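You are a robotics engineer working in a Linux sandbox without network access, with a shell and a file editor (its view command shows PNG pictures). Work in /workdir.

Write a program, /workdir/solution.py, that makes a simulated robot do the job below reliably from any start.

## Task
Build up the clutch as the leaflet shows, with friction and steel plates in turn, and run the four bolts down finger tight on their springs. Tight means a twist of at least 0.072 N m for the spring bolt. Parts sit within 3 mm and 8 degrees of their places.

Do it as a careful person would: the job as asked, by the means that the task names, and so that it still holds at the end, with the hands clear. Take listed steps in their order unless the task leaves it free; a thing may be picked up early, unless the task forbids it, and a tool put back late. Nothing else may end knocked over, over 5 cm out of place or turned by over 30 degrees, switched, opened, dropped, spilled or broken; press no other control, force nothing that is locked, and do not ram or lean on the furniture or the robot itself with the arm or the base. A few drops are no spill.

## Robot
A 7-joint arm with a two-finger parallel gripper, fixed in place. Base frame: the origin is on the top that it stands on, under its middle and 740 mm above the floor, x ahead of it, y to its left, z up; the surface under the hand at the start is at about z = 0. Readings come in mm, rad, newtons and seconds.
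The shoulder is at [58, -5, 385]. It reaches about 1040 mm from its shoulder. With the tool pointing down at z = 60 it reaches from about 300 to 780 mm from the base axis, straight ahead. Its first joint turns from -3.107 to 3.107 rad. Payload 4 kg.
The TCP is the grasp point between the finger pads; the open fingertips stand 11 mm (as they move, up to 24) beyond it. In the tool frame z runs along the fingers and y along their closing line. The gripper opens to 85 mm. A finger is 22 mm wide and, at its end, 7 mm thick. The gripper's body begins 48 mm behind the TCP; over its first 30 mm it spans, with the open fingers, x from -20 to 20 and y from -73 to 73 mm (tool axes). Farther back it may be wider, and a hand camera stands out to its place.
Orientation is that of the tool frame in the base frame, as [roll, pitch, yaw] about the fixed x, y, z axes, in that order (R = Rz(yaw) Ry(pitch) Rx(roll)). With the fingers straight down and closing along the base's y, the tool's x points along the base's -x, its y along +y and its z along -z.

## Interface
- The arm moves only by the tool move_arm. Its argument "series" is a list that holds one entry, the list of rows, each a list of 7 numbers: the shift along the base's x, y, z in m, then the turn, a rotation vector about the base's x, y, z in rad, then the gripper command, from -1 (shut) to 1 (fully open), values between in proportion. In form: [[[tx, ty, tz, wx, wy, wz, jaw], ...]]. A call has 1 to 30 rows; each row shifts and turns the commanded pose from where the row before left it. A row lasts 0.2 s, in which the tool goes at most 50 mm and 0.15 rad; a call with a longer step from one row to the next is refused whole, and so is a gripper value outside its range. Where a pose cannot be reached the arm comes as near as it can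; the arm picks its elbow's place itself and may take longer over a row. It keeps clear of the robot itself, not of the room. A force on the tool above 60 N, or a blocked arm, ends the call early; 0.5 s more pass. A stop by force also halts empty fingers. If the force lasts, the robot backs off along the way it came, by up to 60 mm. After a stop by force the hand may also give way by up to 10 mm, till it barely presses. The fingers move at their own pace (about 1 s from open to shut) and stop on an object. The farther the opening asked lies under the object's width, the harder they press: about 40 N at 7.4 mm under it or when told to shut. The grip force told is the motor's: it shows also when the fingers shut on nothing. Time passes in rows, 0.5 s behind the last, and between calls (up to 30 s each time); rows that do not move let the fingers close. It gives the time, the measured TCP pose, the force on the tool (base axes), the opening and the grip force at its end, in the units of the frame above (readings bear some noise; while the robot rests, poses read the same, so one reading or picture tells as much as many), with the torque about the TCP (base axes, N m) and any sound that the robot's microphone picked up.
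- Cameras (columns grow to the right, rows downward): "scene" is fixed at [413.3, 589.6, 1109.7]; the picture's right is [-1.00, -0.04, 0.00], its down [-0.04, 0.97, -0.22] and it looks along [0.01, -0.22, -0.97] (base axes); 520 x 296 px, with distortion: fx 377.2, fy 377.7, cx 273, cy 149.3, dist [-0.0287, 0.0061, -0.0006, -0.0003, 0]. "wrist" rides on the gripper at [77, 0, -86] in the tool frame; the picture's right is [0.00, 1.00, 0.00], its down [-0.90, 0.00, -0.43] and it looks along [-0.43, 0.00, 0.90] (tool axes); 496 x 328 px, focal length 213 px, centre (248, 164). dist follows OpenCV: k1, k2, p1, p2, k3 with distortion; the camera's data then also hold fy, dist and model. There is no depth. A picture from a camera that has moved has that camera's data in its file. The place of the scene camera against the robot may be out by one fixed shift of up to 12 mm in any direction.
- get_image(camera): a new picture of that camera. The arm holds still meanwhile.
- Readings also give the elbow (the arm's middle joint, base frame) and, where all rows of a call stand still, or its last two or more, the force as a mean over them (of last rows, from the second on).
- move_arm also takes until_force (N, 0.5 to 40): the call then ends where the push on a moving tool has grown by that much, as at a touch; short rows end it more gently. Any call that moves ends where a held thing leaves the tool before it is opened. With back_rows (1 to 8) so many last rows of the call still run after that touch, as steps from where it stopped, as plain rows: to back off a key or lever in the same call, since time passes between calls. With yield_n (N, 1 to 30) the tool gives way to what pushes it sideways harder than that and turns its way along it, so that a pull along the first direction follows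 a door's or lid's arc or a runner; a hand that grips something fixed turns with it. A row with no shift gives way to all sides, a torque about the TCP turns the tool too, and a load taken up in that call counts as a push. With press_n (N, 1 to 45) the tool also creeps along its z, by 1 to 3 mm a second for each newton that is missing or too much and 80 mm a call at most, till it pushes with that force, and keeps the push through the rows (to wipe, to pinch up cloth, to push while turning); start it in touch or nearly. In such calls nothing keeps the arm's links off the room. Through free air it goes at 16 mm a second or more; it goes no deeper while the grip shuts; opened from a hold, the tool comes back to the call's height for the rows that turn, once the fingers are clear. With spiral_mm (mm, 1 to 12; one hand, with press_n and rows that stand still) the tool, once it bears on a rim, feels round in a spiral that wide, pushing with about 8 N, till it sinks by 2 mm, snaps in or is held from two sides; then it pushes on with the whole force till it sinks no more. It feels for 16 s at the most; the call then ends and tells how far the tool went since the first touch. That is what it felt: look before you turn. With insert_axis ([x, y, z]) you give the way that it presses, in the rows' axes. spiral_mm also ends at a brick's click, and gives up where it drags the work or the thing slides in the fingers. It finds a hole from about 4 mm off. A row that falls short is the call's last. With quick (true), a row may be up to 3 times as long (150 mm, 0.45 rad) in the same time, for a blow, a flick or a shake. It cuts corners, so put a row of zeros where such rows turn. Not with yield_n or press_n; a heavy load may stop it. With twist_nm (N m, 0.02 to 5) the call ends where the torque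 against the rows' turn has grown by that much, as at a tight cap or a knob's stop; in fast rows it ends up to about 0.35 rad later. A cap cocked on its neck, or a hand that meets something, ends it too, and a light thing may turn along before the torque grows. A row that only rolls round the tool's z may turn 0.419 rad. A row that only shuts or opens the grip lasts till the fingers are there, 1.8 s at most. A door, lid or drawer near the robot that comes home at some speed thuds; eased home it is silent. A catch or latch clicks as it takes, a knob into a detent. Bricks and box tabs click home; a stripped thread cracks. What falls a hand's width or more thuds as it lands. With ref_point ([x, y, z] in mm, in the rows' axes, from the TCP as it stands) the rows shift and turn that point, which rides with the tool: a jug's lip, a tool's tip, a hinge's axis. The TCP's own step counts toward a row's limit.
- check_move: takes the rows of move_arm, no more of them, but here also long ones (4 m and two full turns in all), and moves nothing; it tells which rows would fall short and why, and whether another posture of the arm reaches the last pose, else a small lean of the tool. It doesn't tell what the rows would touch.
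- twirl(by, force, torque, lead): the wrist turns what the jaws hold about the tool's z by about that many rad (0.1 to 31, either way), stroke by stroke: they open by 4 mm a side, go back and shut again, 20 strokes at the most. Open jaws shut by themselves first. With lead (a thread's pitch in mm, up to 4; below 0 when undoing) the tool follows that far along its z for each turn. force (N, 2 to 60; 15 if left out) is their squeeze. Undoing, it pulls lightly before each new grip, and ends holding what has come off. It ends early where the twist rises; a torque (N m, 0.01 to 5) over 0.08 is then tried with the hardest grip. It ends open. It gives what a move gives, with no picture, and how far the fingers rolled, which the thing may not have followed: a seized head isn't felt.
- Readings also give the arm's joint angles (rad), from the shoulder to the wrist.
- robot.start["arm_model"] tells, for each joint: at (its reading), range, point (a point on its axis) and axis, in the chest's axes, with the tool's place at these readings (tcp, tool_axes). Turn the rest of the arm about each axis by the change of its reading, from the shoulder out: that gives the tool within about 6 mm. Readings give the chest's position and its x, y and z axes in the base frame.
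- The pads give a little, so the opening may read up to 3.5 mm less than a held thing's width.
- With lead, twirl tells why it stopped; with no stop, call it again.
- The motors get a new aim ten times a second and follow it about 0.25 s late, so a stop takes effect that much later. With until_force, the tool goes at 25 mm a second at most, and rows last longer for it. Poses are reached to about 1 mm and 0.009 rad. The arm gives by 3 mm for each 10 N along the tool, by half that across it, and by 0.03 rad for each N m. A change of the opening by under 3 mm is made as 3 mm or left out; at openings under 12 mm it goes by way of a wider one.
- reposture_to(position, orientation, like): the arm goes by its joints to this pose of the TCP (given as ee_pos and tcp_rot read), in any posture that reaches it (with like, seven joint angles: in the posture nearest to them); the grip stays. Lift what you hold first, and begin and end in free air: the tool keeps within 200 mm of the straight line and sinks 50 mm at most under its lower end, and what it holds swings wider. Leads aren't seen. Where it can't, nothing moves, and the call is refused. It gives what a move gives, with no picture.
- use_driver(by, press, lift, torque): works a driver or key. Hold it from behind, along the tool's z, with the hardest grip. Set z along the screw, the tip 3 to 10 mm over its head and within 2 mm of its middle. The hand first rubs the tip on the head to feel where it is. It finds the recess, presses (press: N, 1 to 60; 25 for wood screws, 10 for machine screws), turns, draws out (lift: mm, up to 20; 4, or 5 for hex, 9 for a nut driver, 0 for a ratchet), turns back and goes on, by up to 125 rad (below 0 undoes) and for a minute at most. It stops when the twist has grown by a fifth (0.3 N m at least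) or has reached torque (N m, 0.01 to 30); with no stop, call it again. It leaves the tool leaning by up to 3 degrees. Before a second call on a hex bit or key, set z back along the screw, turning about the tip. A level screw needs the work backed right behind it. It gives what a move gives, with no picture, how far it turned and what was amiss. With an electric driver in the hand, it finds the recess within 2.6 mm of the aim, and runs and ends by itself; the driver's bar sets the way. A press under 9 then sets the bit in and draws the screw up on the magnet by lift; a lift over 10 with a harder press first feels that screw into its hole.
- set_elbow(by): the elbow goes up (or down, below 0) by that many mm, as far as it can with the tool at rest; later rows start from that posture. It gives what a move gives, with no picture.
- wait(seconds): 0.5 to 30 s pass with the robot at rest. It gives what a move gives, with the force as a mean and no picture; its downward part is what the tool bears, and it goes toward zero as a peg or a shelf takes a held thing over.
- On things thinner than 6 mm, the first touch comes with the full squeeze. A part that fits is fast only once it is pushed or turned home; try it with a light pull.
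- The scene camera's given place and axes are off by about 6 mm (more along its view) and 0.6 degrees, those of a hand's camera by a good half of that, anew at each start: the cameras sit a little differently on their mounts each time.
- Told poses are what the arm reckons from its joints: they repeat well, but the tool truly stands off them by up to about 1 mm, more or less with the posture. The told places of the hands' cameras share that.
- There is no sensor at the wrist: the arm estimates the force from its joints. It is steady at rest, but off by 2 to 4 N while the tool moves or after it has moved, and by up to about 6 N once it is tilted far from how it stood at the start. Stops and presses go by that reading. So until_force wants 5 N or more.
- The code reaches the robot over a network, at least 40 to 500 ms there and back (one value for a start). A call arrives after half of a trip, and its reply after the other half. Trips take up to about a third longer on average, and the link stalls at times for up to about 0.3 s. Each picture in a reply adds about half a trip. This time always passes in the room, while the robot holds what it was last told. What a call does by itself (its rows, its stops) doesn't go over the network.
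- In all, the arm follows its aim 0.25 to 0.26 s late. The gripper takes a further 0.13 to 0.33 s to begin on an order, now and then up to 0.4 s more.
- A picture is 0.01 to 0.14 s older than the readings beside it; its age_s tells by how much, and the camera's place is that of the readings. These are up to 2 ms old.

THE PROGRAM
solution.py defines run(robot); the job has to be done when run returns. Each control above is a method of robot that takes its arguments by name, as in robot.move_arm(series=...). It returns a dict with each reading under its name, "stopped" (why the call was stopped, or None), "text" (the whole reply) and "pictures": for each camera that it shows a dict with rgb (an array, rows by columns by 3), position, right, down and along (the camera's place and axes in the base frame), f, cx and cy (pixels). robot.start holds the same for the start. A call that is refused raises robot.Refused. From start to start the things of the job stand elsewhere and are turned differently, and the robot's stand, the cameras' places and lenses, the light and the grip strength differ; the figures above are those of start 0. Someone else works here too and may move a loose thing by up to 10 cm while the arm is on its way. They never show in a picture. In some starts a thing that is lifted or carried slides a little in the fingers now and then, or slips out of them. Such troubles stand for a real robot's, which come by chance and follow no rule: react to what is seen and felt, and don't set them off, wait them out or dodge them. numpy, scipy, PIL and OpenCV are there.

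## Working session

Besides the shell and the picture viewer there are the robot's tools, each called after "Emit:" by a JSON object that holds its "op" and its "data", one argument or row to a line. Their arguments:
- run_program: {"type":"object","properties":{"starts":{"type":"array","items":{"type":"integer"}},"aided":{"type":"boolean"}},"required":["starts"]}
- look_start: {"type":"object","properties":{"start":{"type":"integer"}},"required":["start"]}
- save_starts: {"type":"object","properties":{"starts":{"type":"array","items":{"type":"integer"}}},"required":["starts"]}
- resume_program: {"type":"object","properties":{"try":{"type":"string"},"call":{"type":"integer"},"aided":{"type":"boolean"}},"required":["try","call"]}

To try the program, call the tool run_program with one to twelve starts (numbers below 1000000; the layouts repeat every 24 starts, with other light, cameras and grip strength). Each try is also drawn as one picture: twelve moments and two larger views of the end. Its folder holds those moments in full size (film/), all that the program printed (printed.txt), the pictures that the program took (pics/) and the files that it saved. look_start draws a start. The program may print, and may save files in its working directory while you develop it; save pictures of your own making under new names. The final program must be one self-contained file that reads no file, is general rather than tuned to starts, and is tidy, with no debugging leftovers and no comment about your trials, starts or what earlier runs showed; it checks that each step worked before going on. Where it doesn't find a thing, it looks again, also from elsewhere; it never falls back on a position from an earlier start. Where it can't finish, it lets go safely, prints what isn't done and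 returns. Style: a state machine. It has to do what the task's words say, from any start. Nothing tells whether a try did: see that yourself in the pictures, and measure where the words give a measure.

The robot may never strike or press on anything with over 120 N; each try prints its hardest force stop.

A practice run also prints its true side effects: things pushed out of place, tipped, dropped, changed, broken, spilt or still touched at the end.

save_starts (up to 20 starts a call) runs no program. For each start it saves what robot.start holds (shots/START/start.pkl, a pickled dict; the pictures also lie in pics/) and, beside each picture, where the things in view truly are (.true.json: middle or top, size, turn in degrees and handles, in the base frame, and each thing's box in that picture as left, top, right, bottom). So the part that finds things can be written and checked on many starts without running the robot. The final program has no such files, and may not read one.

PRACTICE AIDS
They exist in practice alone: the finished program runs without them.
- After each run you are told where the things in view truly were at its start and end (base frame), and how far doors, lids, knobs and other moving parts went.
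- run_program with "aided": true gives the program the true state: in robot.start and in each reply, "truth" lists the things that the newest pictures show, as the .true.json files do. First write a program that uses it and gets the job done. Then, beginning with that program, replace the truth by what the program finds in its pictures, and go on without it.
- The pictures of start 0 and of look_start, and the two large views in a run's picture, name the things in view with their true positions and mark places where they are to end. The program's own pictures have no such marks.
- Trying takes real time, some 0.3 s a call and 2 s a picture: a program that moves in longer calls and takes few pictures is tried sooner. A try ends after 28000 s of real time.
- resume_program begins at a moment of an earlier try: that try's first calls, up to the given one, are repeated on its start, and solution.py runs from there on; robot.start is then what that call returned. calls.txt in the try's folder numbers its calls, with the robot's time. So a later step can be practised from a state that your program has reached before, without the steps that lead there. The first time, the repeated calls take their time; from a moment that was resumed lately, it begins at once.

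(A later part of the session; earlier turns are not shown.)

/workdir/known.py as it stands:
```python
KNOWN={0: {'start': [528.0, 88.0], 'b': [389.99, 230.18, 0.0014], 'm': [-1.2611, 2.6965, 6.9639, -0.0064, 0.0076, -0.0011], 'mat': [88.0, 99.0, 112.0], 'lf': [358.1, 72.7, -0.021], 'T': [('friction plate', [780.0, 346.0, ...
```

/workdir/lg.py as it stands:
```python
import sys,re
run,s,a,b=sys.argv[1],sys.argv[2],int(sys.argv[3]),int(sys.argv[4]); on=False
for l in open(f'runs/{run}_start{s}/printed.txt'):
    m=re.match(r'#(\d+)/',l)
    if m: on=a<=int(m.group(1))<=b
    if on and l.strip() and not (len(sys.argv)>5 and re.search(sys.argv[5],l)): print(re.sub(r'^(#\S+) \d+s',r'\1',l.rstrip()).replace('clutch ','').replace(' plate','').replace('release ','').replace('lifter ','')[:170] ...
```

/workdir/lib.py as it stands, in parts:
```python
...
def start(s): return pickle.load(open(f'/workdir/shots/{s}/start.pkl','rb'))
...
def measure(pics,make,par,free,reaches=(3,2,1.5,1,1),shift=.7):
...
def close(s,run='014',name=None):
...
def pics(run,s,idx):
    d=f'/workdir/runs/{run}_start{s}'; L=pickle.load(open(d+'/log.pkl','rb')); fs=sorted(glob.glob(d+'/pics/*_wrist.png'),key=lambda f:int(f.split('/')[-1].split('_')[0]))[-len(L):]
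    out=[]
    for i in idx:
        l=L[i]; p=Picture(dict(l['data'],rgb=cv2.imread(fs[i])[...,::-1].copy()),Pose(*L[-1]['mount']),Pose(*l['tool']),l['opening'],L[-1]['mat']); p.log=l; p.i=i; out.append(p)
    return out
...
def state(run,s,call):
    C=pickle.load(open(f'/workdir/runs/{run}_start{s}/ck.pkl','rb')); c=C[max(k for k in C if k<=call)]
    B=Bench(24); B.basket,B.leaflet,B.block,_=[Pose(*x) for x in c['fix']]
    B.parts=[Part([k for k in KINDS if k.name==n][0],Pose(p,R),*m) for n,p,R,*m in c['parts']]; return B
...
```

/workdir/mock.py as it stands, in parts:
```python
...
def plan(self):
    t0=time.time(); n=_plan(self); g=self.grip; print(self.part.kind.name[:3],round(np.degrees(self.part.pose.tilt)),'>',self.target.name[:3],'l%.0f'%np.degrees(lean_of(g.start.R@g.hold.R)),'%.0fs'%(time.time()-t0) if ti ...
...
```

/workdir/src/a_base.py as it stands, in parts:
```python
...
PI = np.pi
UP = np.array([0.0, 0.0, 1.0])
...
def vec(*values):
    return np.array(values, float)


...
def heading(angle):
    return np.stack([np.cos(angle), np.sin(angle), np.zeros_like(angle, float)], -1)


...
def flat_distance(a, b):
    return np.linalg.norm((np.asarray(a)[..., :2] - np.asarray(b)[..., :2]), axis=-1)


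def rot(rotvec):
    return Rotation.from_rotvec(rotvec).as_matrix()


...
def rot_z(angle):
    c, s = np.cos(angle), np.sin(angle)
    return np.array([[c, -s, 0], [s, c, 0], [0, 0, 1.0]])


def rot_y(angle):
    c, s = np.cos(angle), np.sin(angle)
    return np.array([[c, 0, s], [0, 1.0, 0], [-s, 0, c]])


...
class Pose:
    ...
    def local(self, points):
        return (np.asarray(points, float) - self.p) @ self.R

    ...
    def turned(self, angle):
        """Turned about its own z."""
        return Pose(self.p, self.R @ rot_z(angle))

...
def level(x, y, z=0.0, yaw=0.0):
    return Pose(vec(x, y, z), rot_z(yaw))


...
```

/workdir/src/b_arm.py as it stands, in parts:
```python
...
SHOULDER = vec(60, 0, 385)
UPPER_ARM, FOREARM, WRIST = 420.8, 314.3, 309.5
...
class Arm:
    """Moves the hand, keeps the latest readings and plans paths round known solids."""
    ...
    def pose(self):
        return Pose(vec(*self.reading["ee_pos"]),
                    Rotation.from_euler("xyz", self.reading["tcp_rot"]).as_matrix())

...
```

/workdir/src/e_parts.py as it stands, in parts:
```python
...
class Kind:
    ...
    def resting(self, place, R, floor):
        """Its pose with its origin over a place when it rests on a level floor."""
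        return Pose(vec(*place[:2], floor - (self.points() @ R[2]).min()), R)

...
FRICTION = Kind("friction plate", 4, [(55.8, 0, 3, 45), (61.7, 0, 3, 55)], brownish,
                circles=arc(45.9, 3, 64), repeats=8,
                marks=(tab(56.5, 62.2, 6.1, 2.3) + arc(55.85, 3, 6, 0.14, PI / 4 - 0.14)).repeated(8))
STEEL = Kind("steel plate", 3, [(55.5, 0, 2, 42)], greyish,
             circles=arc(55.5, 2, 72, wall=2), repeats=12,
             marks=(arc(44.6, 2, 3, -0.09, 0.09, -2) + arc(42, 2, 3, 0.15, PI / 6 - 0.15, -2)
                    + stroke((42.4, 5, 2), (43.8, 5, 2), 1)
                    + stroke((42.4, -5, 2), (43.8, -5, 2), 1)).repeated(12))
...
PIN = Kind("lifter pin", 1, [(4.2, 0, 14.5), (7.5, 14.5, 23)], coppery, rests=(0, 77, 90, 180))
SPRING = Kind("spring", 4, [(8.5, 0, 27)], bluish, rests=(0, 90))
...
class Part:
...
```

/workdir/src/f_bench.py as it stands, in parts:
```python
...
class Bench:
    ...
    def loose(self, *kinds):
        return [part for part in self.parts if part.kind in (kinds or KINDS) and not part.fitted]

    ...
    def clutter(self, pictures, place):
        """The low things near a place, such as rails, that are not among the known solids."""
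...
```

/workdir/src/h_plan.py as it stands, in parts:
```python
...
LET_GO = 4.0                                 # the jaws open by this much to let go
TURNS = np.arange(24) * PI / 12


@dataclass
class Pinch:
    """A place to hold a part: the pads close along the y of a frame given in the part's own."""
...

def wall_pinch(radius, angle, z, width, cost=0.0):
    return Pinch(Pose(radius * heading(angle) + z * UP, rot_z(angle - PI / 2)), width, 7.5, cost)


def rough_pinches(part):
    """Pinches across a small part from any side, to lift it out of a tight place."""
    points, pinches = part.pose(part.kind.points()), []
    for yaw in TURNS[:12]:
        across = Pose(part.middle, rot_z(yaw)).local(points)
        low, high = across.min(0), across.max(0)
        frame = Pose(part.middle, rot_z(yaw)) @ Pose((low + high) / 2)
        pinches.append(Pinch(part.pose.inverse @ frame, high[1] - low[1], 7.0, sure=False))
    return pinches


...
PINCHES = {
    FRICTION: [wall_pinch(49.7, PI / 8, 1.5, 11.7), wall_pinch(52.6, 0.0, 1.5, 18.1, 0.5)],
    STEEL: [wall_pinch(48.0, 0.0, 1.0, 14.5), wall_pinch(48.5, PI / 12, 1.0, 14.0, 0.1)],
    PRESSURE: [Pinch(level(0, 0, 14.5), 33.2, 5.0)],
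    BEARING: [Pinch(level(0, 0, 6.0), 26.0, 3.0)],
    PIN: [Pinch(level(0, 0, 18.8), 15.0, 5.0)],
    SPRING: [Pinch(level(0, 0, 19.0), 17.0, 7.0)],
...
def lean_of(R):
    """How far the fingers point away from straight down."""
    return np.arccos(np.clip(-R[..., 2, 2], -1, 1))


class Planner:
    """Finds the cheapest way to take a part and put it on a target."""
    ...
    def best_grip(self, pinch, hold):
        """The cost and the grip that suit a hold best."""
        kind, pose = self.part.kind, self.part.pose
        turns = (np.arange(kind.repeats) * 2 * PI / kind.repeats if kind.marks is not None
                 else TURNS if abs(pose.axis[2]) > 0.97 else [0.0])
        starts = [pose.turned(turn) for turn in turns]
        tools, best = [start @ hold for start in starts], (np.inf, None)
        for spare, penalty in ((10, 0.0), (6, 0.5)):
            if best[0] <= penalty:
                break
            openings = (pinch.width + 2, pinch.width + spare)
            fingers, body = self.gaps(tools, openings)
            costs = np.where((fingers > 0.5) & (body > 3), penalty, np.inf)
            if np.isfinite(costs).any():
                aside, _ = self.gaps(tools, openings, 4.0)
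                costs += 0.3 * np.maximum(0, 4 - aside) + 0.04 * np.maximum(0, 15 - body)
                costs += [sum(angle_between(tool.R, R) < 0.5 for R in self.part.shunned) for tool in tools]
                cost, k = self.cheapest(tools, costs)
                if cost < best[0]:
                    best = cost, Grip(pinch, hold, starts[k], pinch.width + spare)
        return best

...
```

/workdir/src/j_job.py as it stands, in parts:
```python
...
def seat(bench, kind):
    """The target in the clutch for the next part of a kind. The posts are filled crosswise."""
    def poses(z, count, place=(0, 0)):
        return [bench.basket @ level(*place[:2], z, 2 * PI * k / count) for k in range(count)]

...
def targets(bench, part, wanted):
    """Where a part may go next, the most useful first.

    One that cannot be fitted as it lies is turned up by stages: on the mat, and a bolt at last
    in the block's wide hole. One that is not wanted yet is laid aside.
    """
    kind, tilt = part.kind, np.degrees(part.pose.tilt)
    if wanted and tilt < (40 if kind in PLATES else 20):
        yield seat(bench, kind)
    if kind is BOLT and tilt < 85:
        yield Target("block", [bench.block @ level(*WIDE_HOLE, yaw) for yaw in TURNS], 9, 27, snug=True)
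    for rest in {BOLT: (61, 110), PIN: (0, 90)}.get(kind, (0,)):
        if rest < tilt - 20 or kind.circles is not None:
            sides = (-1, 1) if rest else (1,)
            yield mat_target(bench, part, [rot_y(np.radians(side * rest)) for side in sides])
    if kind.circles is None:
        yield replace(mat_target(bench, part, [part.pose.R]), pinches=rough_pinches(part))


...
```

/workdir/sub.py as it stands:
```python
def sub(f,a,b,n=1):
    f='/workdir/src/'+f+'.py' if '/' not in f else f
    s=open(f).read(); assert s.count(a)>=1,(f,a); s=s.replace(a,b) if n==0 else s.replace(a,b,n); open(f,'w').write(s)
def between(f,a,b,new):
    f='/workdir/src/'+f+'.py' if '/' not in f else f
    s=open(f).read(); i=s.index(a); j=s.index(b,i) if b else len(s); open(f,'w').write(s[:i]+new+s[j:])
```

View /workdir/v/a.png

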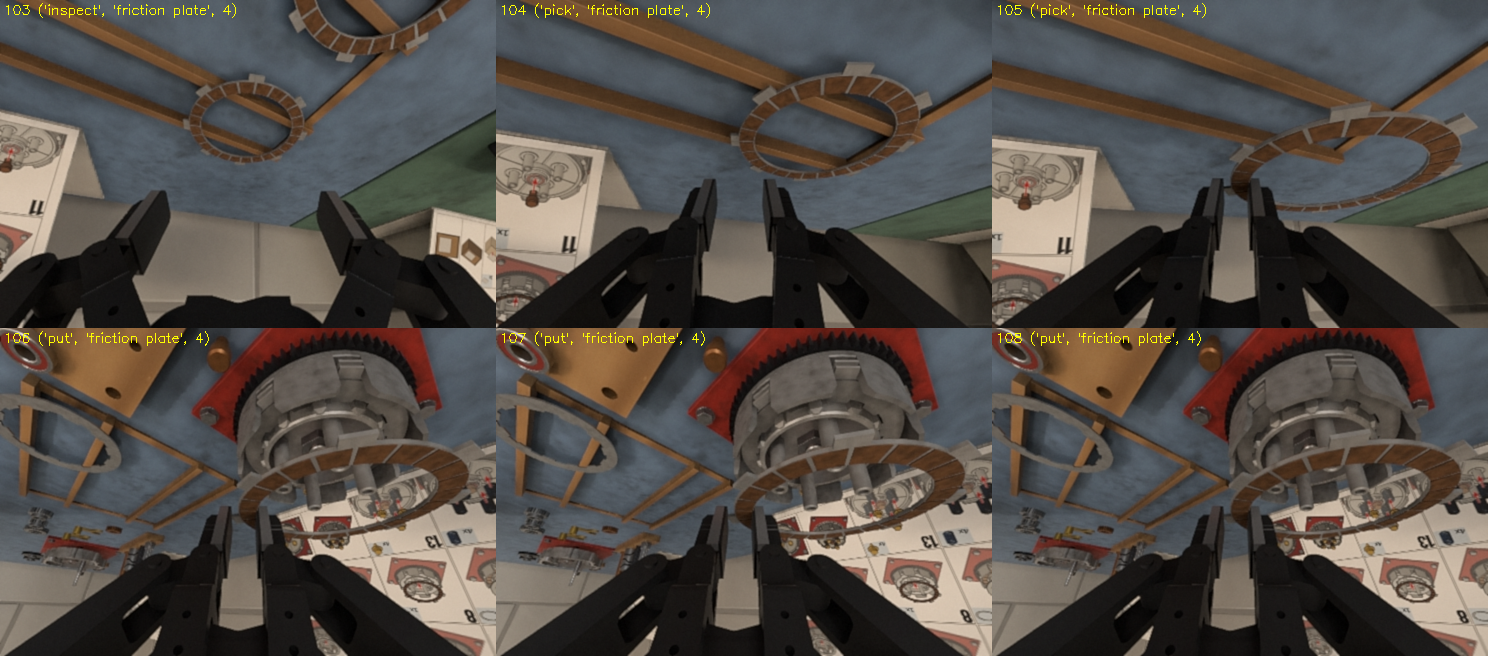

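```bash
cd /workdir && for s in 0 7 8 10 11 20 21; do echo "== $s"; grep -A12 -m1 "===== . release" runs/016_start$s/printed.txt | sed -E 's/^#[0-9]+\/[0-9]+ [0-9]+s //; s/release //' | cut -c1-150 | grep -v "^drift\|^=====  *9\|measure"; done
```

```text
== 0
===== 8 bearing [-97.5 169.1 23.5] tilt 0 2
      T bearing [-97.3 169.2 24.0] yaw -175 tilt 0
plan basket 0.00 w 26.00 36.00 lean 0.00 [0.0 0.0 20.8] t 0.31
hover bearing 0.68 [-0.2 0.1 0.0 | 0.0 0.0 0.0]
grip 26.00 26.00 [0.0 0.0 -0.4 | 0.2 0.1 -0.2]
hold bearing 2 0.77 0.77 [0.2 -0.4 0.0 | 0.0 0.0 0.0] 26.00
hold bearing 2 0.85 0.85 [-0.9 -0.1 0.0 | 0.0 0.0 0.0] 26.00
down False [0.2 0.7 -2.1 | 0.0 0.2 -0.2] [-2.6 0.4 7.3]
spiral [-1.9 0.9 -1.9 | -0.3 -0.5 0.0] [-0.6 -0.8 0.6] stopped in row 2: it sank and bears again, or is held from two sides; the commanded pose is now
seat bearing 0.73 0 [-0.5 0.2 -0.6 | 0.1 -0.3 0.0]
check bearing True False choose
== 7
===== 8 bearing [-90.0 173.3 21.4] tilt 0 2
      T bearing [-91.4 174.4 24.0] yaw 180 tilt 0
plan basket 0.00 w 26.00 36.00 lean 0.00 [0.0 0.0 20.8] t 0.57
hover bearing 1.00 [0.3 -0.7 0.0 | 0.0 0.0 0.0]
grip 25.70 26.00 [-0.4 0.9 -0.2 | -0.0 -0.0 -0.1]
hold bearing 2 0.74 0.85 [-0.1 -0.4 -1.3 | 0.0 -1.8 0.0] 25.70
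hold bearing 2 0.96 0.96 [-0.1 -0.1 -0.0 | 0.0 0.0 0.0] 25.70
down False [1.1 0.1 -2.0 | -0.0 0.1 0.1] [-1.0 -1.6 2.9]
spiral [2.4 -9.2 -2.3 | 0.2 -0.4 -0.1] [2.6 -1.7 8.4] 
seat bearing 0.38 0 [0.4 0.6 25.5 | -0.9 0.3 -0.0]
seat bearing 0.46 0 [-0.4 -0.2 8.3 | 1.0 0.9 -0.0]
check bearing False False inspect
== 8
===== 8 bearing [-92.6 173.1 24.8] tilt 0 2
      T bearing [-91.4 172.2 24.0] yaw -180 tilt 0
plan basket 0.00 w 26.00 36.00 lean 0.00 [0.0 0.0 20.8] t 0.81
hover bearing 0.89 [0.1 -0.1 0.0 | 0.0 0.0 0.0]
grip 25.50 26.00 [-0.1 0.2 -0.3 | -0.0 0.0 0.1]
hold bearing 2 0.97 0.97 [0.1 0.5 0.0 | 0.0 0.0 0.0] 25.50
hold bearing 2 0.95 0.95 [-0.8 0.3 0.0 | 0.0 0.0 0.0] 25.50
down False [0.1 -0.3 -2.6 | 0.0 -0.1 -0.0] [-1.0 0.7 3.5]
seat bearing 0.85 0 [0.3 -0.3 0.1 | 0.1 -0.5 -0.0]
check bearing True False choose
== 10
===== 8 bearing [-91.9 173.1 24.1] tilt 0 2
      T bearing [-93.5 173.1 24.0] yaw -180 tilt 0
plan basket 0.00 w 26.00 36.00 lean 10.00 [0.0 0.0 22.3] t 5.06
hover bearing 0.82 [-0.0 0.2 0.0 | 0.0 0.0 0.0]
grip 25.60 26.00 [-0.3 -0.3 0.2 | -0.2 -0.0 0.0]
hold bearing 2 0.77 0.81 [-1.0 -0.0 0.6 | -0.0 1.1 -0.0] 25.60
hold bearing 2 0.67 0.67 [0.2 0.2 0.0 | 0.0 0.0 0.0] 25.60
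down False [0.2 0.2 -2.8 | 0.0 0.1 0.1] [0.5 -1.1 2.5]
seat bearing 0.86 0 [0.0 1.0 -0.4 | -0.3 0.4 0.0]
check bearing True False choose
== 11
===== 8 bearing [-93.6 173.5 20.6] tilt 0 2
      T bearing [-92.1 173.8 24.0] yaw 180 tilt 0
plan basket 0.00 w 26.00 36.00 lean 0.00 [0.0 0.0 22.3] t 1.24
hover bearing 0.78 [-0.5 -0.9 0.0 | 0.0 0.0 0.0]
grip 25.70 26.00 [0.7 -0.3 0.2 | -0.1 0.1 -0.2]
hold bearing 2 0.66 0.66 [-1.1 0.7 -0.0 | 0.0 0.0 0.0] 25.70
hold bearing 2 0.72 0.72 [0.3 -0.1 -0.0 | 0.0 0.0 0.0] 25.70
down True [0.2 -0.7 -0.6 | -0.0 -0.1 0.1] [-0.3 -1.1 1.3]
spiral [-1.5 4.0 -1.7 | -1.1 -0.5 0.9] [6.4 -9.6 4.5] 
seat bearing 0.88 0 [-0.5 0.0 -0.8 | 0.4 0.7 -0.1]
check bearing True False choose
== 20
===== 8 bearing [-91.5 173.4 23.5] tilt 0 2
      T bearing [-91.7 173.3 24.0] yaw 180 tilt 0
plan basket 0.00 w 26.00 36.00 lean 0.00 [0.0 0.0 20.8] t 0.44
hover bearing 0.78 [-0.1 -0.2 0.0 | 0.0 0.0 0.0]
grip 25.50 26.00 [0.1 0.2 -0.4 | 0.0 0.1 -0.1]
hold bearing 2 0.74 0.74 [-0.5 0.7 0.0 | 0.0 0.0 0.0] 25.50
hold bearing 2 0.76 0.76 [0.0 -0.3 0.0 | 0.0 0.0 0.0] 25.50
down True [-0.2 0.2 -2.3 | -0.1 0.1 -0.2] [-2.9 -0.6 3.6]
spiral [-2.0 0.5 -2.4 | -0.2 -0.4 0.1] [-0.4 -0.8 2.5] stopped in row 2: it sank and bears again, or is held from two sides; the commanded pose is now
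seat bearing 0.69 0 [-0.9 0.3 -1.0 | 0.4 0.1 0.0]
check bearing True False choose
== 21
===== 8 bearing [-91.5 173.2 23.4] tilt 0 2
      T bearing [-92.0 173.3 24.0] yaw 180 tilt 0
plan basket 0.00 w 26.00 36.00 lean 5.00 [0.0 0.0 20.8] t 0.58
hover bearing 0.81 [-0.1 -0.1 0.0 | 0.0 0.0 0.0]
grip 25.60 26.00 [0.1 0.2 0.0 | 0.0 0.1 0.2]
hold bearing 2 0.87 0.87 [-0.2 -0.2 -0.0 | 0.0 0.0 0.0] 25.60
hold bearing 2 0.78 0.78 [-0.5 0.3 -0.0 | 0.0 0.0 0.0] 25.60
down False [0.5 0.3 -1.7 | -0.3 -0.0 -0.2] [-1.5 -1.5 5.7]
spiral [-0.6 -1.7 -1.9 | 0.6 -0.6 1.5] [1.4 8.9 7.8] 
seat bearing 0.84 0 [0.3 -0.0 -1.2 | 0.4 0.4 0.0]
check bearing True False choose
```

```bash
cd /workdir && python lg.py 016 20 575 612 | head -40; echo; python lg.py 016 12 100 175 'drift|hover|measure'| head -60; echo; python lg.py 016 16 195 245 'drift'| head -40
```

```text
#575/141 hold bolt 2 0.92 0.92 [0.5 0.2 0.1 | 0.0 0.0 0.0] 18.70
#597/141 down False [0.1 -0.3 -0.4 | 0.2 0.2 0.2] [-2.0 0.6 2.3]
#600/141 !! inspect ('bolt', 15) tcp [-107.0 293.0 69.8] w 84.70
Trouble: no view of a place
#600/141 !! inspect ('bolt', 15) tcp [-107.0 293.0 69.8] w 84.70
Trouble: no view of a place
#600/141 !! inspect ('bolt', 15) tcp [-107.0 293.0 69.8] w 84.70
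Trouble: no view of a place
#600/141 !! inspect ('bolt', 15) tcp [-107.0 293.0 69.8] w 84.70
Trouble: no view of a place
#600/141 !! inspect ('bolt', 15) tcp [-107.0 293.0 69.8] w 84.70
Trouble: no view of a place
#600/141 !! inspect ('bolt', 15) tcp [-107.0 293.0 69.8] w 84.70
Trouble: no view of a place
#600/141 !! inspect ('bolt', 15) tcp [-107.0 293.0 69.8] w 84.70
Trouble: no view of a place
#600/141 !! inspect ('bolt', 15) tcp [-107.0 293.0 69.8] w 84.70
Trouble: no view of a place
#600/141 !! inspect ('bolt', 15) tcp [-107.0 293.0 69.8] w 84.70
Trouble: no view of a place
#600/141 !! inspect ('bolt', 15) tcp [-107.0 293.0 69.8] w 84.70
Trouble: no view of a place
#600/141 !! inspect ('bolt', 15) tcp [-107.0 293.0 69.8] w 84.70
Trouble: no view of a place
#600/141 !! inspect ('bolt', 15) tcp [-107.0 293.0 69.8] w 84.70
Trouble: no view of a place
#600/141 !! inspect ('bolt', 15) tcp [-107.0 293.0 69.8] w 84.70
Trouble: no view of a place
#600/141 !! inspect ('bolt', 15) tcp [-107.0 293.0 69.8] w 84.70
Trouble: no view of a place
#600/141 !! inspect ('bolt', 15) tcp [-107.0 293.0 69.8] w 84.70
Trouble: no view of a place
#600/141 !! inspect ('bolt', 15) tcp [-107.0 293.0 69.8] w 84.70
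Trouble: no view of a place
#600/141 !! inspect ('bolt', 15) tcp [-107.0 293.0 69.8] w 84.70
Trouble: no view of a place
#600/141 !! inspect ('bolt', 15) tcp [-107.0 293.0 69.8] w 84.70
Trouble: no view of a place
#600/141 !! inspect ('bolt', 15) tcp [-107.0 293.0 69.8] w 84.70
Trouble: no view of a place

#101/30 seat steel 0.56 1.00 [-1.2 -1.2 12.7 | 1.3 -0.4 1.0]
#107/32 seat steel 0.59 0.96 [-1.4 -1.2 13.0 | 1.3 -0.4 -0.7]
#107/32 check steel False False ease
      T steel [-2.1 -0.3 58.0] yaw -113 tilt 1
#113/32 ease 0.73 [1.5 0.3 -3.8 | -0.2 -0.1 0.2] [-0.9 0.4 2.8]
#120/34 seat steel 0.79 0.99 [0.1 -1.1 0.1 | 1.0 0.1 -0.0]
#120/34 check steel True False choose
#124/36 ===== 2 friction [246.7 229.3 12.7] tilt 0 2
      T friction [246.8 228.8 14.0] yaw -172 tilt 0
#124/36 plan basket 0.00 w 11.70 21.70 lean 5.00 [0.0 0.0 16.7] t 0.98
#132/37 grip 11.20 11.70 [-0.1 -0.5 -0.5 | -0.1 0.2 -0.0]
#135/38 hold friction 1 0.78 0.78 [-0.6 -0.3 -1.3 | -0.1 0.2 1.0] 11.20
#135/38 inject (2.5, 0, 0)
#139/39 hold friction 1 0.81 0.81 [0.1 1.0 -0.1 | 0.1 -0.1 0.1] 11.20
#143/39 down False [0.1 0.1 -0.4 | 0.0 -0.0 -0.1] [-1.0 1.1 0.2]
#150/41 seat friction 0.63 0.77 [-0.1 -0.1 0.8 | -0.2 -0.3 -0.2]
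#150/41 check friction True False choose
#154/43 ===== 3 steel [-195.6 94.7 12.9] tilt 0 2
      T steel [-195.9 94.4 13.0] yaw -167 tilt 0
#154/43 plan basket 0.00 w 14.00 24.00 lean 20.24 [-0.0 0.0 18.2] t 4.34
#161/44 grip 12.30 14.00 [0.3 0.2 -0.8 | 0.2 0.3 -0.2]
#164/45 hold steel 1 0.78 0.78 [-0.3 -0.3 0.4 | -0.2 -0.3 -0.1] 12.30
#164/45 inject (0, 0, 15)
#168/46 hold steel 1 0.78 0.78 [0.6 -0.3 -0.6 | 0.0 0.2 0.0] 12.30
#171/46 down False [-0.8 0.1 0.2 | -0.0 -0.1 -0.3] [-1.7 0.3 1.1]

#195/54 hover steel 0.81 [0.6 -0.5 0.1 | -0.2 0.5 0.1]
#198/54 grip 14.80 14.50 [0.4 -0.5 -0.0 | -0.0 -0.2 -0.1]
#201/55 hold steel 1 0.77 0.77 [0.7 0.4 -0.1 | -0.3 -0.3 -0.5] 14.80
#201/55 inject mat
#204/55 !! put ('steel', 5) tcp [119.6 360.1 111.2] w 34.50
Trouble: injected
#209/57 measure steel 2 0.92 [80.2 361.9 1.0] 0.00
#209/57 ===== 5 steel [80.2 361.9 1.0] tilt 0 2
      T steel [81.0 361.5 1.0] yaw -145 tilt 0
#209/57 plan basket 0.00 w 14.50 24.50 lean 0.00 [0.0 0.0 23.7] t 5.99
#212/58 hover steel 0.87 [-0.0 -0.1 0.1 | -0.2 -0.0 0.3]
#215/58 grip 0.00 14.50 [1.6 0.8 0.7 | -0.1 -0.2 -0.4]
#215/58 !! pick ('steel', 5) tcp [121.3 389.9 25.4] w 0.00
Trouble: the steel was not gripped as planned
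#222/60 measure steel 2 0.88 [88.2 368.3 1.0] 0.00
#222/60 ===== 5 steel [88.2 368.3 1.0] tilt 0 2
      T steel [89.0 368.5 1.0] yaw -146 tilt 0
#222/60 plan basket 0.00 w 14.50 24.50 lean 0.00 [0.0 0.0 23.7] t 7.44
#225/61 hover steel 0.84 [0.2 -0.1 0.1 | 0.1 0.4 0.3]
#229/61 grip 0.00 14.50 [1.0 0.4 0.6 | -0.1 -0.4 -0.1]
#229/61 !! pick ('steel', 5) tcp [93.0 320.7 25.3] w 0.00
Trouble: the steel was not gripped as planned
#236/63 measure steel 2 0.83 [87.6 376.5 1.0] 0.00
#236/63 ===== 5 steel [87.6 376.5 1.0] tilt 0 2
      T steel [88.0 376.5 1.0] yaw -147 tilt 0
#236/63 plan basket 0.00 w 14.50 24.50 lean 0.00 [0.0 0.0 23.7] t 15.89
#239/64 hover steel 0.71 [0.5 0.1 0.2 | 0.5 0.4 -0.1]
#243/64 grip 0.00 14.50 [0.8 -0.4 0.7 | -0.1 -0.2 0.0]
#243/64 !! pick ('steel', 5) tcp [67.5 333.0 25.4] w 0.00
Trouble: the steel was not gripped as planned
```

```bash
cd /workdir && python lg.py 016 20 555 576; ls runs/016_start20; tail -32 runs/016_start20/calls.txt | cut -c1-220; echo; python lg.py 016 12 172 300 'drift|hover|measure'| head -40
```

```text
#555/137 seat bolt 0.93 0 [-0.1 -0.3 -0.5 | 0.4 -0.1 -0.0]
#555/137 check bolt True True choose
#561/139 measure bolt 2 0.84 [-94.2 61.3 10.1] 110.00
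#561/139 ===== 15 bolt [-94.2 61.3 10.1] tilt 110 2
      T spring bolt [-94.1 61.3 10.0] yaw -96 tilt 112
#561/139 plan mat 61.00 w 19.00 29.00 lean 15.00 [-7.0 0.0 17.0] t 5.03
#567/140 hover bolt 0.89 [-0.4 0.2 0.0 | -0.0 -0.0 -1.7]
#572/140 grip 18.70 19.00 [0.5 -0.4 1.3 | 0.2 -0.0 -0.2]
#575/141 hold bolt 2 0.92 0.92 [0.5 0.2 0.1 | 0.0 0.0 0.0] 18.70
calls.txt
ck.pkl
film
film.png
log.pkl
ov.pkl
pics
printed.txt
solution.py
566 1066.2 s move_arm
567 1067.1 s move_arm
568 1069.1 s move_arm
569 1069.9 s move_arm
570 1071.1 s move_arm
571 1072.2 s move_arm
572 1073.3 s move_arm
573 1073.4 s get_image
574 1075.3 s reposture_to
575 1075.6 s check_move
576 1076.8 s move_arm
577 1076.8 s check_move
578 1078.0 s move_arm
579 1078.1 s check_move
580 1079.5 s move_arm
581 1079.5 s check_move
582 1080.6 s move_arm
583 1080.8 s check_move
584 1081.8 s move_arm
585 1081.9 s check_move
586 1083.0 s move_arm
587 1083.1 s check_move
588 1084.1 s move_arm
589 1084.2 s check_move
590 1085.3 s move_arm
591 1086.3 s move_arm
592 1087.3 s move_arm
593 1089.1 s move_arm
594 1090.6 s move_arm
595 1091.5 s move_arm
596 1093.5 s move_arm
597 1124.5 s move_arm

#178/48 seat steel 0.60 1.00 [0.1 0.9 8.5 | -0.7 -0.0 1.5]
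#182/50 seat steel 0.63 0.95 [-0.0 1.1 8.5 | -0.9 0.3 1.7]
#182/50 check steel False False ease
      T steel [0.7 -0.3 59.0] yaw -165 tilt 1
      T steel [0.0 -1.0 46.0] yaw -120 tilt 0
#189/50 ease -1.69 [0.3 -0.3 0.3 | -0.2 -0.3 -1.6] [-1.8 0.0 5.0]
#194/52 seat steel 0.62 0.97 [0.3 0.7 8.7 | -0.6 -0.1 0.8]
#198/54 seat steel 0.62 1.00 [0.3 0.7 8.2 | -0.6 -0.2 0.6]
#198/54 check steel False False ease
      T steel [0.7 -0.3 59.0] yaw -166 tilt 1
      T steel [0.0 -1.0 46.0] yaw -120 tilt 0
#204/54 ease -0.59 [0.3 -0.9 0.8 | 0.1 -0.0 -0.6] [-1.9 0.0 5.8]
#209/56 seat steel 0.66 1.00 [0.0 0.2 8.4 | -0.1 0.1 0.6]
#213/58 seat steel 0.65 0.95 [0.1 0.2 8.7 | -0.4 0.2 0.6]
#213/58 check steel False False ease
      T steel [0.0 -1.0 59.0] yaw -166 tilt 0
      T steel [0.0 -1.0 46.0] yaw -120 tilt 0
#219/58 ease -0.65 [0.8 -0.2 0.1 | 0.0 0.1 -0.6] [-1.8 0.8 5.7]
#224/60 seat steel 0.62 0.96 [0.3 0.4 9.1 | -0.3 -0.1 0.3]
#228/62 seat steel 0.64 1.00 [0.1 0.3 8.4 | -0.2 0.1 0.4]
#228/62 check steel False False plan
      T steel [0.7 -0.3 59.0] yaw -166 tilt 0
      T steel [0.0 -1.0 46.0] yaw -120 tilt 0
#228/62 !! plan ('steel', 3) tcp [2.0 -4.8 128.7] w 85.10
Trouble: no way to grip the steel
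#232/64 seat steel 0.64 1.00 [0.0 0.3 8.6 | -0.1 0.1 0.3]
#236/66 seat steel 0.59 0.95 [0.0 0.4 8.7 | -0.4 -0.0 0.1]
#236/66 check steel False False ease
      T steel [0.7 -0.3 59.0] yaw -166 tilt 0
      T steel [0.0 -1.0 46.0] yaw -120 tilt 0
#242/66 ease -0.14 [0.5 0.2 0.0 | -0.2 -0.0 -0.1] [-1.4 1.0 5.9]
#247/68 seat steel 0.62 0.94 [0.1 0.7 8.7 | -0.4 -0.0 -2.3]
#251/70 seat steel 0.61 1.00 [-0.1 0.5 8.4 | -0.3 -0.0 0.4]
#251/70 check steel False False ease
      T steel [0.7 -0.3 59.0] yaw -166 tilt 1
      T steel [0.0 -1.0 46.0] yaw -120 tilt 0
#256/70 ease -0.40 [0.4 -0.6 0.4 | 0.5 0.3 -0.7] [-1.4 -0.3 5.7]
#261/72 seat steel 0.59 1.00 [0.7 -0.6 8.4 | 0.6 0.5 -0.3]
#265/74 seat steel 0.62 0.95 [0.9 -0.4 8.4 | 0.6 0.7 -0.1]
#265/74 check steel False False plan
```

```bash
cd /workdir && for d in runs/015_start* runs/016_start*; do grep -B4 -A7 "slipped out" $d/printed.txt | grep -E "plan |!!|=====|  T " | sed -E 's/ [0-9]+s / /; s/clutch //; s/ plate//' | cut -c1-125 | sed "s|^|${d#runs/} |"; done
```

```text
015_start0       T pressure [-87.8 330.1 9.0] yaw 150 tilt 0
015_start0 #1237/338 plan mat 0.00 w 33.20 43.20 lean 0.52 [0.0 0.0 18.0] t 0.17
015_start0 #1252/341 ===== 0 friction [234.5 117.0 13.7] tilt 1 2
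015_start0       T friction [234.4 116.9 14.0] yaw -158 tilt 0
015_start0 #1252/341 plan basket 0.00 w 11.70 21.70 lean 5.52 [-0.0 -0.0 16.7] t 1.90
015_start4       T pressure [121.2 311.0 9.0] yaw 88 tilt 0
015_start4 #264/74 plan mat 0.00 w 33.20 43.20 lean 0.38 [0.0 0.0 18.0] t 0.30
015_start4 #279/77 ===== 0 friction [274.9 180.2 14.0] tilt 0 2
015_start4       T friction [273.8 180.5 14.0] yaw -177 tilt 0
015_start4 #279/77 plan basket 0.00 w 11.70 21.70 lean 4.84 [0.0 0.0 16.7] t 1.07
015_start4       T steel [-375.5 93.8 13.0] yaw -141 tilt 0
015_start4 #393/106 plan basket 0.00 w 14.50 24.50 lean 19.76 [0.0 -0.0 18.1] t 2.57
015_start4 #408/109 ===== 3 steel [-374.4 92.1 13.2] tilt 0 2
015_start4       T steel [-374.6 92.8 13.0] yaw -141 tilt 0
015_start4 #408/109 plan basket 0.00 w 14.50 24.50 lean 14.74 [-4.0 -0.0 16.6] t 2.95
016_start0 #584/145 !! put ('bolt', 15) tcp [-143.3 298.4 44.0] w 0.00 the held thing left the tool; the commanded pose is now the measu
016_start0 #591/147 ===== 15 bolt [-138.5 293.1 10.1] tilt 110 2
016_start0 #591/147 plan mat 61.00 w 19.00 29.00 lean 10.00 [-0.0 0.0 17.0] t 0.40
016_start11 #165/46 !! put ('steel', 3) tcp [-249.8 197.9 131.9] w 0.00 the held thing left the tool; the commanded pose is now the measu
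016_start11 #175/50 !! inspect ('steel', 3) tcp [-201.0 187.6 133.8] w 84.80 
016_start11 #179/52 ===== 3 steel [-349.2 200.2 13.7] tilt 0 2
016_start21 #254/67 plan basket 0.00 w 33.20 43.20 lean 0.00 [0.0 0.0 18.0] t 0.08
016_start21 #261/68 !! pick ('pressure', 7) tcp [143.6 367.1 43.3] w 0.00 stopped in row 3: the held thing left the tool; the commanded p
016_start21 #268/70 ===== 7 pressure [143.5 367.7 9.1] tilt 0 2
016_start21       T pressure [142.8 368.3 9.0] yaw -165 tilt 0
016_start21 #268/70 plan basket 0.00 w 33.20 43.20 lean 0.00 [0.0 0.0 18.0] t 0.18
016_start7 #62/20 !! put ('friction', 0) tcp [188.2 142.9 183.2] w 0.00 the held thing left the tool; the commanded pose is now the meas
016_start7 #73/24 !! inspect ('friction', 0) tcp [205.6 149.3 127.7] w 84.80 
016_start7 #77/26 ===== 0 friction [216.5 -17.0 13.2] tilt 0 2
016_start8 #428/114 !! put ('spring', 13) tcp [20.2 -13.1 142.0] w 0.00 the held thing left the tool; the commanded pose is now the meas
016_start8 #446/122 !! inspect ('spring', 13) tcp [24.9 -24.9 154.5] w 85.10 
016_start8 #528/142 !! put ('bolt', 14) tcp [-13.4 64.7 114.8] w 0.00 the held thing left the tool; the commanded pose is now the measur
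016_start8 #548/146 !! inspect ('bolt', 14) tcp [-53.2 62.1 110.2] w 85.10 
016_start8 #554/148 ===== 14 bolt [17.4 -118.0 10.1] tilt 110 2
```

```bash
cd /workdir && python lg.py 016 11 150 240 'drift|hover|measure|hold|down'; echo; python lg.py 016 7 50 135 'drift|hover|measure|hold|down'; echo;  python lg.py 016 8 420 470 'drift|hover|hold|down';  python lg.py 016 8 520 556 'drift|hover|hold|down'
```

```text
#150/42 seat friction 0.46 0.77 [-0.3 -0.2 0.8 | 0.0 -0.3 -0.1]
#150/42 check friction True False choose
#154/44 ===== 3 steel [-201.9 186.4 13.6] tilt 1 2
      T steel [-203.1 187.0 13.0] yaw -174 tilt 0
#154/44 plan basket 0.00 w 14.00 24.00 lean 4.98 [0.0 -0.0 16.7] t 2.97
#161/45 grip 12.40 14.00 [0.5 0.1 -0.0 | 0.1 0.3 -0.3]
Trouble: the part slipped out of the fingers
#175/50 !! inspect ('steel', 3) tcp [-201.0 187.6 133.8] w 84.80
Trouble: the steel is not where it was thought to be
#179/52 ===== 3 steel [-349.2 200.2 13.7] tilt 0 2
      T steel [-350.0 200.3 13.0] yaw -152 tilt 0
#179/52 plan basket 0.00 w 14.50 24.50 lean 0.38 [0.0 0.0 16.6] t 0.24
#185/53 grip 14.30 14.50 [0.2 0.2 -0.5 | 0.1 0.3 -0.2]
#202/57 seat steel 0.47 0.99 [0.2 -0.1 6.1 | 0.5 0.3 -0.1]
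#207/59 seat steel 0.61 1.00 [0.2 0.3 0.3 | -0.8 -1.0 -0.6]
#207/59 check steel True False choose
#211/61 ===== 4 friction [362.4 -40.6 13.8] tilt 0 2
      T friction [362.6 -40.9 14.0] yaw -160 tilt 0
#211/61 plan basket 0.00 w 11.70 21.70 lean 4.98 [-0.0 -0.0 16.7] t 6.72
#218/62 grip 11.60 11.70 [0.4 0.3 -0.2 | 0.1 0.1 0.2]
#234/66 seat friction 0.51 0.87 [0.4 -0.4 1.0 | 0.0 0.2 0.0]
#234/66 check friction True False choose
#240/69 search [('ste', [-234, 209, 13])]

#52/18 ===== 0 friction [241.1 137.5 13.1] tilt 0 2
      T friction [240.4 137.5 14.0] yaw -168 tilt 0
#52/18 plan basket 0.00 w 11.70 21.70 lean 9.65 [0.0 0.0 16.7] t 1.26
#58/19 grip 11.20 11.70 [0.5 0.2 0.2 | 0.2 0.0 0.2]
Trouble: the part slipped out of the fingers
#73/24 !! inspect ('friction', 0) tcp [205.6 149.3 127.7] w 84.80
Trouble: the friction is not where it was thought to be
#77/26 ===== 0 friction [216.5 -17.0 13.2] tilt 0 2
      T friction [215.6 -16.4 14.0] yaw -168 tilt 0
#77/26 plan basket 0.00 w 11.70 21.70 lean 4.73 [-0.0 -0.0 16.7] t 1.11
#83/27 grip 11.20 11.70 [-0.6 -0.2 0.5 | 0.0 -0.2 0.1]
#99/31 seat friction 0.74 0.69 [0.2 -0.2 0.8 | 0.1 -0.3 -0.2]
#99/31 check friction True False choose
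#104/33 ===== 1 steel [-218.0 40.9 12.7] tilt 0 2
      T steel [-218.1 43.1 13.0] yaw -119 tilt 0
#104/33 plan basket 0.00 w 14.50 24.50 lean 0.37 [0.0 0.0 16.6] t 0.14
#110/34 grip 14.50 14.50 [-0.0 -0.4 0.6 | 0.2 0.2 -0.1]
#128/38 seat steel 0.83 0.96 [1.0 0.6 0.1 | -0.3 0.3 0.7]
#128/38 check steel True False choose
#132/40 ===== 2 friction [369.3 -46.1 13.2] tilt 0 2
      T friction [369.4 -45.2 14.0] yaw -168 tilt 0
#132/40 plan basket 0.00 w 11.70 21.70 lean 4.75 [-0.0 -0.0 16.7] t 1.03

#424/113 grip 16.60 17.00 [0.6 0.6 0.3 | 0.1 0.1 0.0]
#428/114 !! put ('spring', 13) tcp [20.2 -13.1 142.0] w 0.00 the held thing left the tool; the commanded pose is now the measured one
Trouble: the part slipped out of the fingers
#434/116 seat spring 0.00 0 [-3.7 4.2 -6.0 | 11.9 9.7 0.2]
#438/118 seat spring 0.26 0 [0.1 -2.1 32.2 | -17.9 -7.0 0.1]
#438/118 check spring False False inspect
#442/120 measure spring 2 0.11 [30.4 -2.0 101.0] 90.00
#444/121 measure spring 3 0.21 [3.0 -4.0 101.1] 0.00
#446/122 measure spring 2 0.05 [4.9 -3.1 100.6] 90.00
#446/122 !! inspect ('spring', 13) tcp [24.9 -24.9 154.5] w 85.10
Trouble: the spring is not where it was thought to be
#446/122 search []
#456/127 search [('spr', [152, 117, 10])]
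#461/129 measure spring 2 0.88 [151.7 117.6 8.5] 90.00
#461/129 ===== 13 spring [151.7 117.6 8.5] tilt 90 2
      T spring [152.0 116.3 9.0] yaw -1 tilt 90
#461/129 plan mat 0.00 w 17.00 27.00 lean 40.00 [7.0 -0.0 17.1] t 3.25
#467/130 grip 17.00 17.00 [0.2 0.3 0.1 | 0.0 0.0 0.0]
#523/141 grip 18.10 20.45 [2.0 0.3 1.6 | 0.1 -0.2 0.2]
#528/142 !! put ('bolt', 14) tcp [-13.4 64.7 114.8] w 0.00 the held thing left the tool; the commanded pose is now the measured one
Trouble: the part slipped out of the fingers
#540/144 measure bolt 2 0.00 [-10.6 47.8 8.0] 61.00
#545/145 measure bolt 3 -0.08 [-12.6 51.1 -1.5] 0.00
#548/146 measure bolt 2 0.00 [-14.4 52.6 8.0] 61.00
#548/146 !! inspect ('bolt', 14) tcp [-53.2 62.1 110.2] w 85.10
Trouble: the bolt is not where it was thought to be
#554/148 measure bolt 2 0.81 [17.4 -118.0 10.1] 110.00
#554/148 ===== 14 bolt [17.4 -118.0 10.1] tilt 110 2
      T spring bolt [18.3 -118.8 10.0] yaw -165 tilt 112
#554/148 plan mat 61.00 w 19.00 29.00 lean 0.00 [-0.0 0.0 17.0] t 4.25
```

```bash
cd /workdir && python - <<'E'
exec(open('lib.py').read())
import glob,json
for s in range(24):
    out=[]
    for f in glob.glob(f'shots/{s}/pics/*.true.json')+glob.glob(f'shots/{s}/*.true.json'):
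        T=json.load(open(f)); T=T if isinstance(T,list) else T.get('things',T)
        for t in T:
            if 'pin' in t['name'] and 'spring' not in t['name']: out.append((t['name'],t.get('centre'),t.get('tilt')))
    k=[(n,np.round(c).tolist(),t) for n,c,y,t in KNOWN[s]['T'] if 'lifter' in n] if s in KNOWN else None
    print(s,out[:1] or k)
E
cat mock.py
```

```text
0 [('lifter pin', [512.0, 299.0, 12.0], 0)]
1 [('lifter pin', [424.0, 521.0, 12.0], 0)]
2 [('lifter pin', [359.0, -48.0, 12.0], 0)]
3 [('lifter pin', [344.0, 239.0, 12.0], 0)]
4 [('lifter pin', [348.0, 321.0, 20.0], 1)]
5 [('lifter pin', [484.0, 367.0, 12.0], 0)]
6 [('lifter pin', [157.0, 415.0, 12.0], 0)]
7 [('lifter pin', [318.0, 286.0, 12.0], 0)]
8 [('lifter pin', [336.0, -222.0, 12.0], 0)]
9 [('lifter pin', [266.0, -79.0, 12.0], 0)]
10 [('lifter pin', [479.0, 314.0, 12.0], 180)]
11 [('lifter pin', [524.0, -430.0, 12.0], 0)]
12 [('lifter pin', [242.0, 207.0, 12.0], 0)]
13 [('lifter pin', [73.0, 516.0, 12.0], 0)]
14 [('lifter pin', [342.0, -142.0, 12.0], 0)]
15 [('lifter pin', [501.0, 274.0, 12.0], 0)]
16 [('lifter pin', [504.0, -354.0, 12.0], 0)]
17 [('lifter pin', [107.0, 354.0, 12.0], 0)]
18 [('lifter pin', [739.0, 82.0, 12.0], 0)]
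19 [('lifter pin', [501.0, 99.0, 12.0], 0)]
20 [('lifter pin', [286.0, 119.0, 12.0], 0)]
21 [('lifter pin', [362.0, 185.0, 12.0], 0)]
22 [('lifter pin', [607.0, 54.0, 12.0], 0)]
23 [('lifter pin', [476.0, 276.0, 12.0], 0)]
# kinematic mock of the robot: tests the flow of the states and the planner on the parts seen at a start
import sys
exec(open('lib.py').read())
VERB=len(sys.argv)>3
def note(*a): pass
class Fake:
    class Refused(Exception): pass
    def __init__(s,st): s.start=st; s.r={k:v for k,v in st.items() if k!='pictures'}; s.r['stopped']=None; s.w=0; s.n=0
    def setpose(s,P,like=None):
        q=s.job.arm.refine(vec(*(like if like is not None else s.r['joint angles'])),P); s.n+=1
        s.r=dict(s.r,ee_pos=P.p.tolist(),tcp_rot=Rotation.from_matrix(P.R).as_euler('xyz').tolist(),stopped=None); s.r['joint angles']=q.tolist(); return s.r
    def reposture_to(s,position,orientation,like): return s.setpose(Pose(vec(*position),Rotation.from_euler('xyz',orientation).as_matrix()),like)
    def move_arm(s,series,**k):
        P=s.job.arm.pose; assert len(series[0])<=30
        for r in series[0]: P=P.nudged(vec(*r[:6])*[1e3,1e3,1e3,1,1,1]); assert np.linalg.norm(r[:3])<.0501 and np.linalg.norm(r[3:6])<.15
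        if k.get('until_force')==14: s.r=dict(s.r,stopped='force'); return s.r
        s.setpose(P); w=42.5*(r[6]+1); s.r['grip_width']=w if w>1 else s.job.grip.pinch.width; return s.r
    def twirl(s,**k): s.w+=1; s.r=dict(s.r,stopped='torque asked' if s.w%7 in (6,0) else None,grip_width=20); s.r['fingers rolled']=8; return s.r
run_,s=sys.argv[1],int(sys.argv[2])
B,out=close(s,run_); B.take_stock(B.overview)
for kind,c,Q,t in out:
    if B.loose(kind): part=min(B.loose(kind),key=lambda p:flat_distance(p.middle,c)); B.measure(part,Q)
r=Fake(start(s)); job=r.job=Job(r); job.bench.__dict__.update(B.__dict__); B=job.bench
Eyes.snap=lambda self:B.overview[0]; Eyes.drift=lambda *a:NO_SHIFT
def refit(kind,pics,pose,*a): return pose,.9
def measure(self,part,pics): part.measured=True; return True
Bench.measure=measure; Bench.find_on_seat=lambda self,part,p:part.pose; Bench.clutter=lambda self,p,place,f=Bench.clutter:f(self,B.overview,place)
_plan=Job.plan
def plan(self):
    t0=time.time(); n=_plan(self); g=self.grip; print(self.part.kind.name[:3],round(np.degrees(self.part.pose.tilt)),'>',self.target.name[:3],'l%.0f'%np.degrees(lean_of(g.start.R@g.hold.R)),'%.0fs'%(time.time()-t0) if time.time()-t0>3 else '',end='| '); return n
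Job.plan=plan
job.run(job.choose); print('calls',r.n)
```

```bash
cd /workdir && rm -rf src_016 && cp -r src src_016 && cat > p1.py <<'E'
from sub import *
# planner
between('h_plan','def wall_pinch','def rough_pinches','''def wall_pinch(radius, angle, z, width, cost=0.0, roll=0.0):
    """A pinch across a ring's wall. With a roll the hand leans out, which lets the arm reach farther."""
    frame = Pose(radius * heading(angle) + z * UP, rot_z(angle - PI / 2) @ rot(vec(-roll, 0, 0)))
    return Pinch(frame, width * np.cos(roll) + 2 * z * np.sin(roll), 7.5, cost + 4 * roll)


''')
sub('h_plan','''    FRICTION: [wall_pinch(49.7, PI / 8, 1.5, 11.7), wall_pinch(52.6, 0.0, 1.5, 18.1, 0.5)],
    STEEL: [wall_pinch(48.0, 0.0, 1.0, 14.5), wall_pinch(48.5, PI / 12, 1.0, 14.0, 0.1)],''',
'''    FRICTION: [wall_pinch(*wall, roll) for roll in ROLLS
               for wall in ((49.7, PI / 8, 1.5, 11.7, 0.0), (52.6, 0.0, 1.5, 17.5, 0.5))],
    STEEL: [wall_pinch(48.5, PI / 12, 1.0, 14.0, 0.1)]
    + [wall_pinch(48.0, 0.0, 1.0, 14.5, 0.0, roll) for roll in ROLLS],''')
sub('h_plan','TURNS = np.arange(24) * PI / 12\n','TURNS = np.arange(24) * PI / 12\nROLLS = (0.0, 0.17, 0.3, 0.42)\n')
sub('h_plan','PIN: [Pinch(level(0, 0, 18.8), 15.0, 5.0)],','PIN: [Pinch(level(0, 0, 18.8), 15.0, 5.0), Pinch(level(0, 0, 5.0), 8.4, 5.0, 0.5)],')
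sub('h_plan','''        starts = [pose.turned(turn) for turn in turns]
        tools, best = [start @ hold for start in starts], (np.inf, None)
        for spare, penalty in ((10, 0.0), (6, 0.5)):
            if best[0] <= penalty:
''','''        starts = [start for start in map(pose.turned, turns)
                  if np.linalg.norm(start(hold((0, 0, -WRIST))) - SHOULDER) < UPPER_ARM + FOREARM - 7]
        tools, best = [start @ hold for start in starts], (np.inf, None)
        for spare, penalty in ((10, 0.0), (6, 0.5)):
            if best[0] <= penalty or not starts:
''')
sub('j_job','PIN: (0, 90)}','PIN: (0, 90, 120)}')
E
python p1.py && cat > t19.py <<'E'
exec(open('lib.py').read())
class Fake:
    class Refused(Exception): pass
def tell(s,g,part,t0):
    if g is None: print(s,'none',time.time()-t0); return
    T=g.start@g.hold
    print(s,part.kind.name,'dist %.0f'%flat_distance(part.middle,SHOULDER),'w %.1f gape %.1f roll %.0f lean %.0f'%(g.pinch.width,g.gape,np.degrees(g.pinch.frame.tilt),np.degrees(lean_of(T.R))),'cam z %.2f'%T.R[2,0],g.hold.local(g.pinch.frame.p).round(1),'t %.1f'%(time.time()-t0))
for s,call,idx in ((1,187,[46,47]),(4,174,[45,46]),(19,172,[45,46]),(19,380,[112,113])):
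    B=state('016',s,call); r=Fake(); r.start=start(s); arm=Arm(r,B.airspace); P=pics('016',s,idx)
    c=P[0].camera.p+P[0].camera.R[:,2]*215
    part=min(B.loose(FRICTION),key=lambda p:flat_distance(p.middle,c))
    B.measure(part,P); cl=B.clutter(P,part.middle)
    t0=time.time(); tell(s,Planner(arm,B,part,[cl]).plan(seat(B,FRICTION)),part,t0)
B,_=close(10); r=Fake(); r.start=start(10); arm=Arm(r,B.airspace)
for kind,tilts in ((PIN,(180,90,77)),(SPRING,(90,))):
  for tilt in tilts:
    for yaw in (0,1.5,3,4.5):
        part=Part(kind,kind.resting(B.basket((120,300,0)),rot_z(yaw)@rot_y(np.radians(tilt)),0),True); B.parts=[part]
        t0=time.time(); pl=Planner(arm,B,part)
        for tg in targets(B,part,True):
            g=pl.plan(tg)
            if g: break
        tell((tilt,'->',round(np.degrees(tg.poses[0].tilt))),g,part,t0)
        if tilt==180: break
E
python t19.py
```

```text
1 friction plate dist 832 w 12.1 gape 22.1 roll 17 lean 17 cam z 0.02 [ 0.  -0.  16.7] t 1.8
4 friction plate dist 829 w 12.0 gape 22.0 roll 10 lean 10 cam z 0.01 [ 0.  -0.  16.7] t 0.9
19 friction plate dist 870 w 12.1 gape 22.1 roll 17 lean 18 cam z -0.13 [-0.  -0.  16.7] t 1.2
19 friction plate dist 829 w 12.0 gape 22.0 roll 10 lean 10 cam z -0.07 [-0.   0.  16.7] t 0.6
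(180, '->', 90) lifter pin dist 412 w 8.4 gape 18.4 roll 0 lean 45 cam z -0.71 [ 0.   0.  19.2] t 1.2
(90, '->', 0) lifter pin dist 412 w 15.0 gape 25.0 roll 0 lean 40 cam z -0.64 [ 7.  -0.  19.1] t 0.2
(90, '->', 0) lifter pin dist 423 w 15.0 gape 25.0 roll 0 lean 40 cam z -0.64 [ 7.  -0.  19.1] t 0.2
(90, '->', 0) lifter pin dist 413 w 15.0 gape 25.0 roll 0 lean 40 cam z -0.64 [ 7.  -0.  19.1] t 0.5
(90, '->', 90) lifter pin dist 401 w 24.9 gape 34.9 roll 90 lean 0 cam z 0.00 [-0.   0.  16.9] t 0.9
(77, '->', 0) lifter pin dist 412 w 15.0 gape 25.0 roll 0 lean 30 cam z -0.50 [ 4.   0.  19.1] t 0.2
(77, '->', 0) lifter pin dist 423 w 15.0 gape 25.0 roll 0 lean 30 cam z -0.50 [ 4.   0.  19.1] t 0.2
(77, '->', 0) lifter pin dist 413 w 15.0 gape 25.0 roll 0 lean 30 cam z -0.50 [ 4.   0.  19.1] t 0.3
(77, '->', 77) lifter pin dist 401 w 25.5 gape 35.5 roll 77 lean 0 cam z -0.00 [ 0.  -0.  16.9] t 1.1
(90, '->', 0) spring dist 413 w 17.0 gape 27.0 roll 0 lean 40 cam z -0.64 [ 7.  -0.  17.1] t 0.2
(90, '->', 0) spring dist 425 w 17.0 gape 27.0 roll 0 lean 40 cam z -0.64 [ 7.  -0.  17.1] t 0.2
(90, '->', 0) spring dist 414 w 17.0 gape 27.0 roll 0 lean 40 cam z -0.64 [ 7.  -0.  17.1] t 0.5
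(90, '->', 90) spring dist 399 w 30.0 gape 40.0 roll 90 lean 0 cam z 0.00 [-0.   0.  16.4] t 0.7
```

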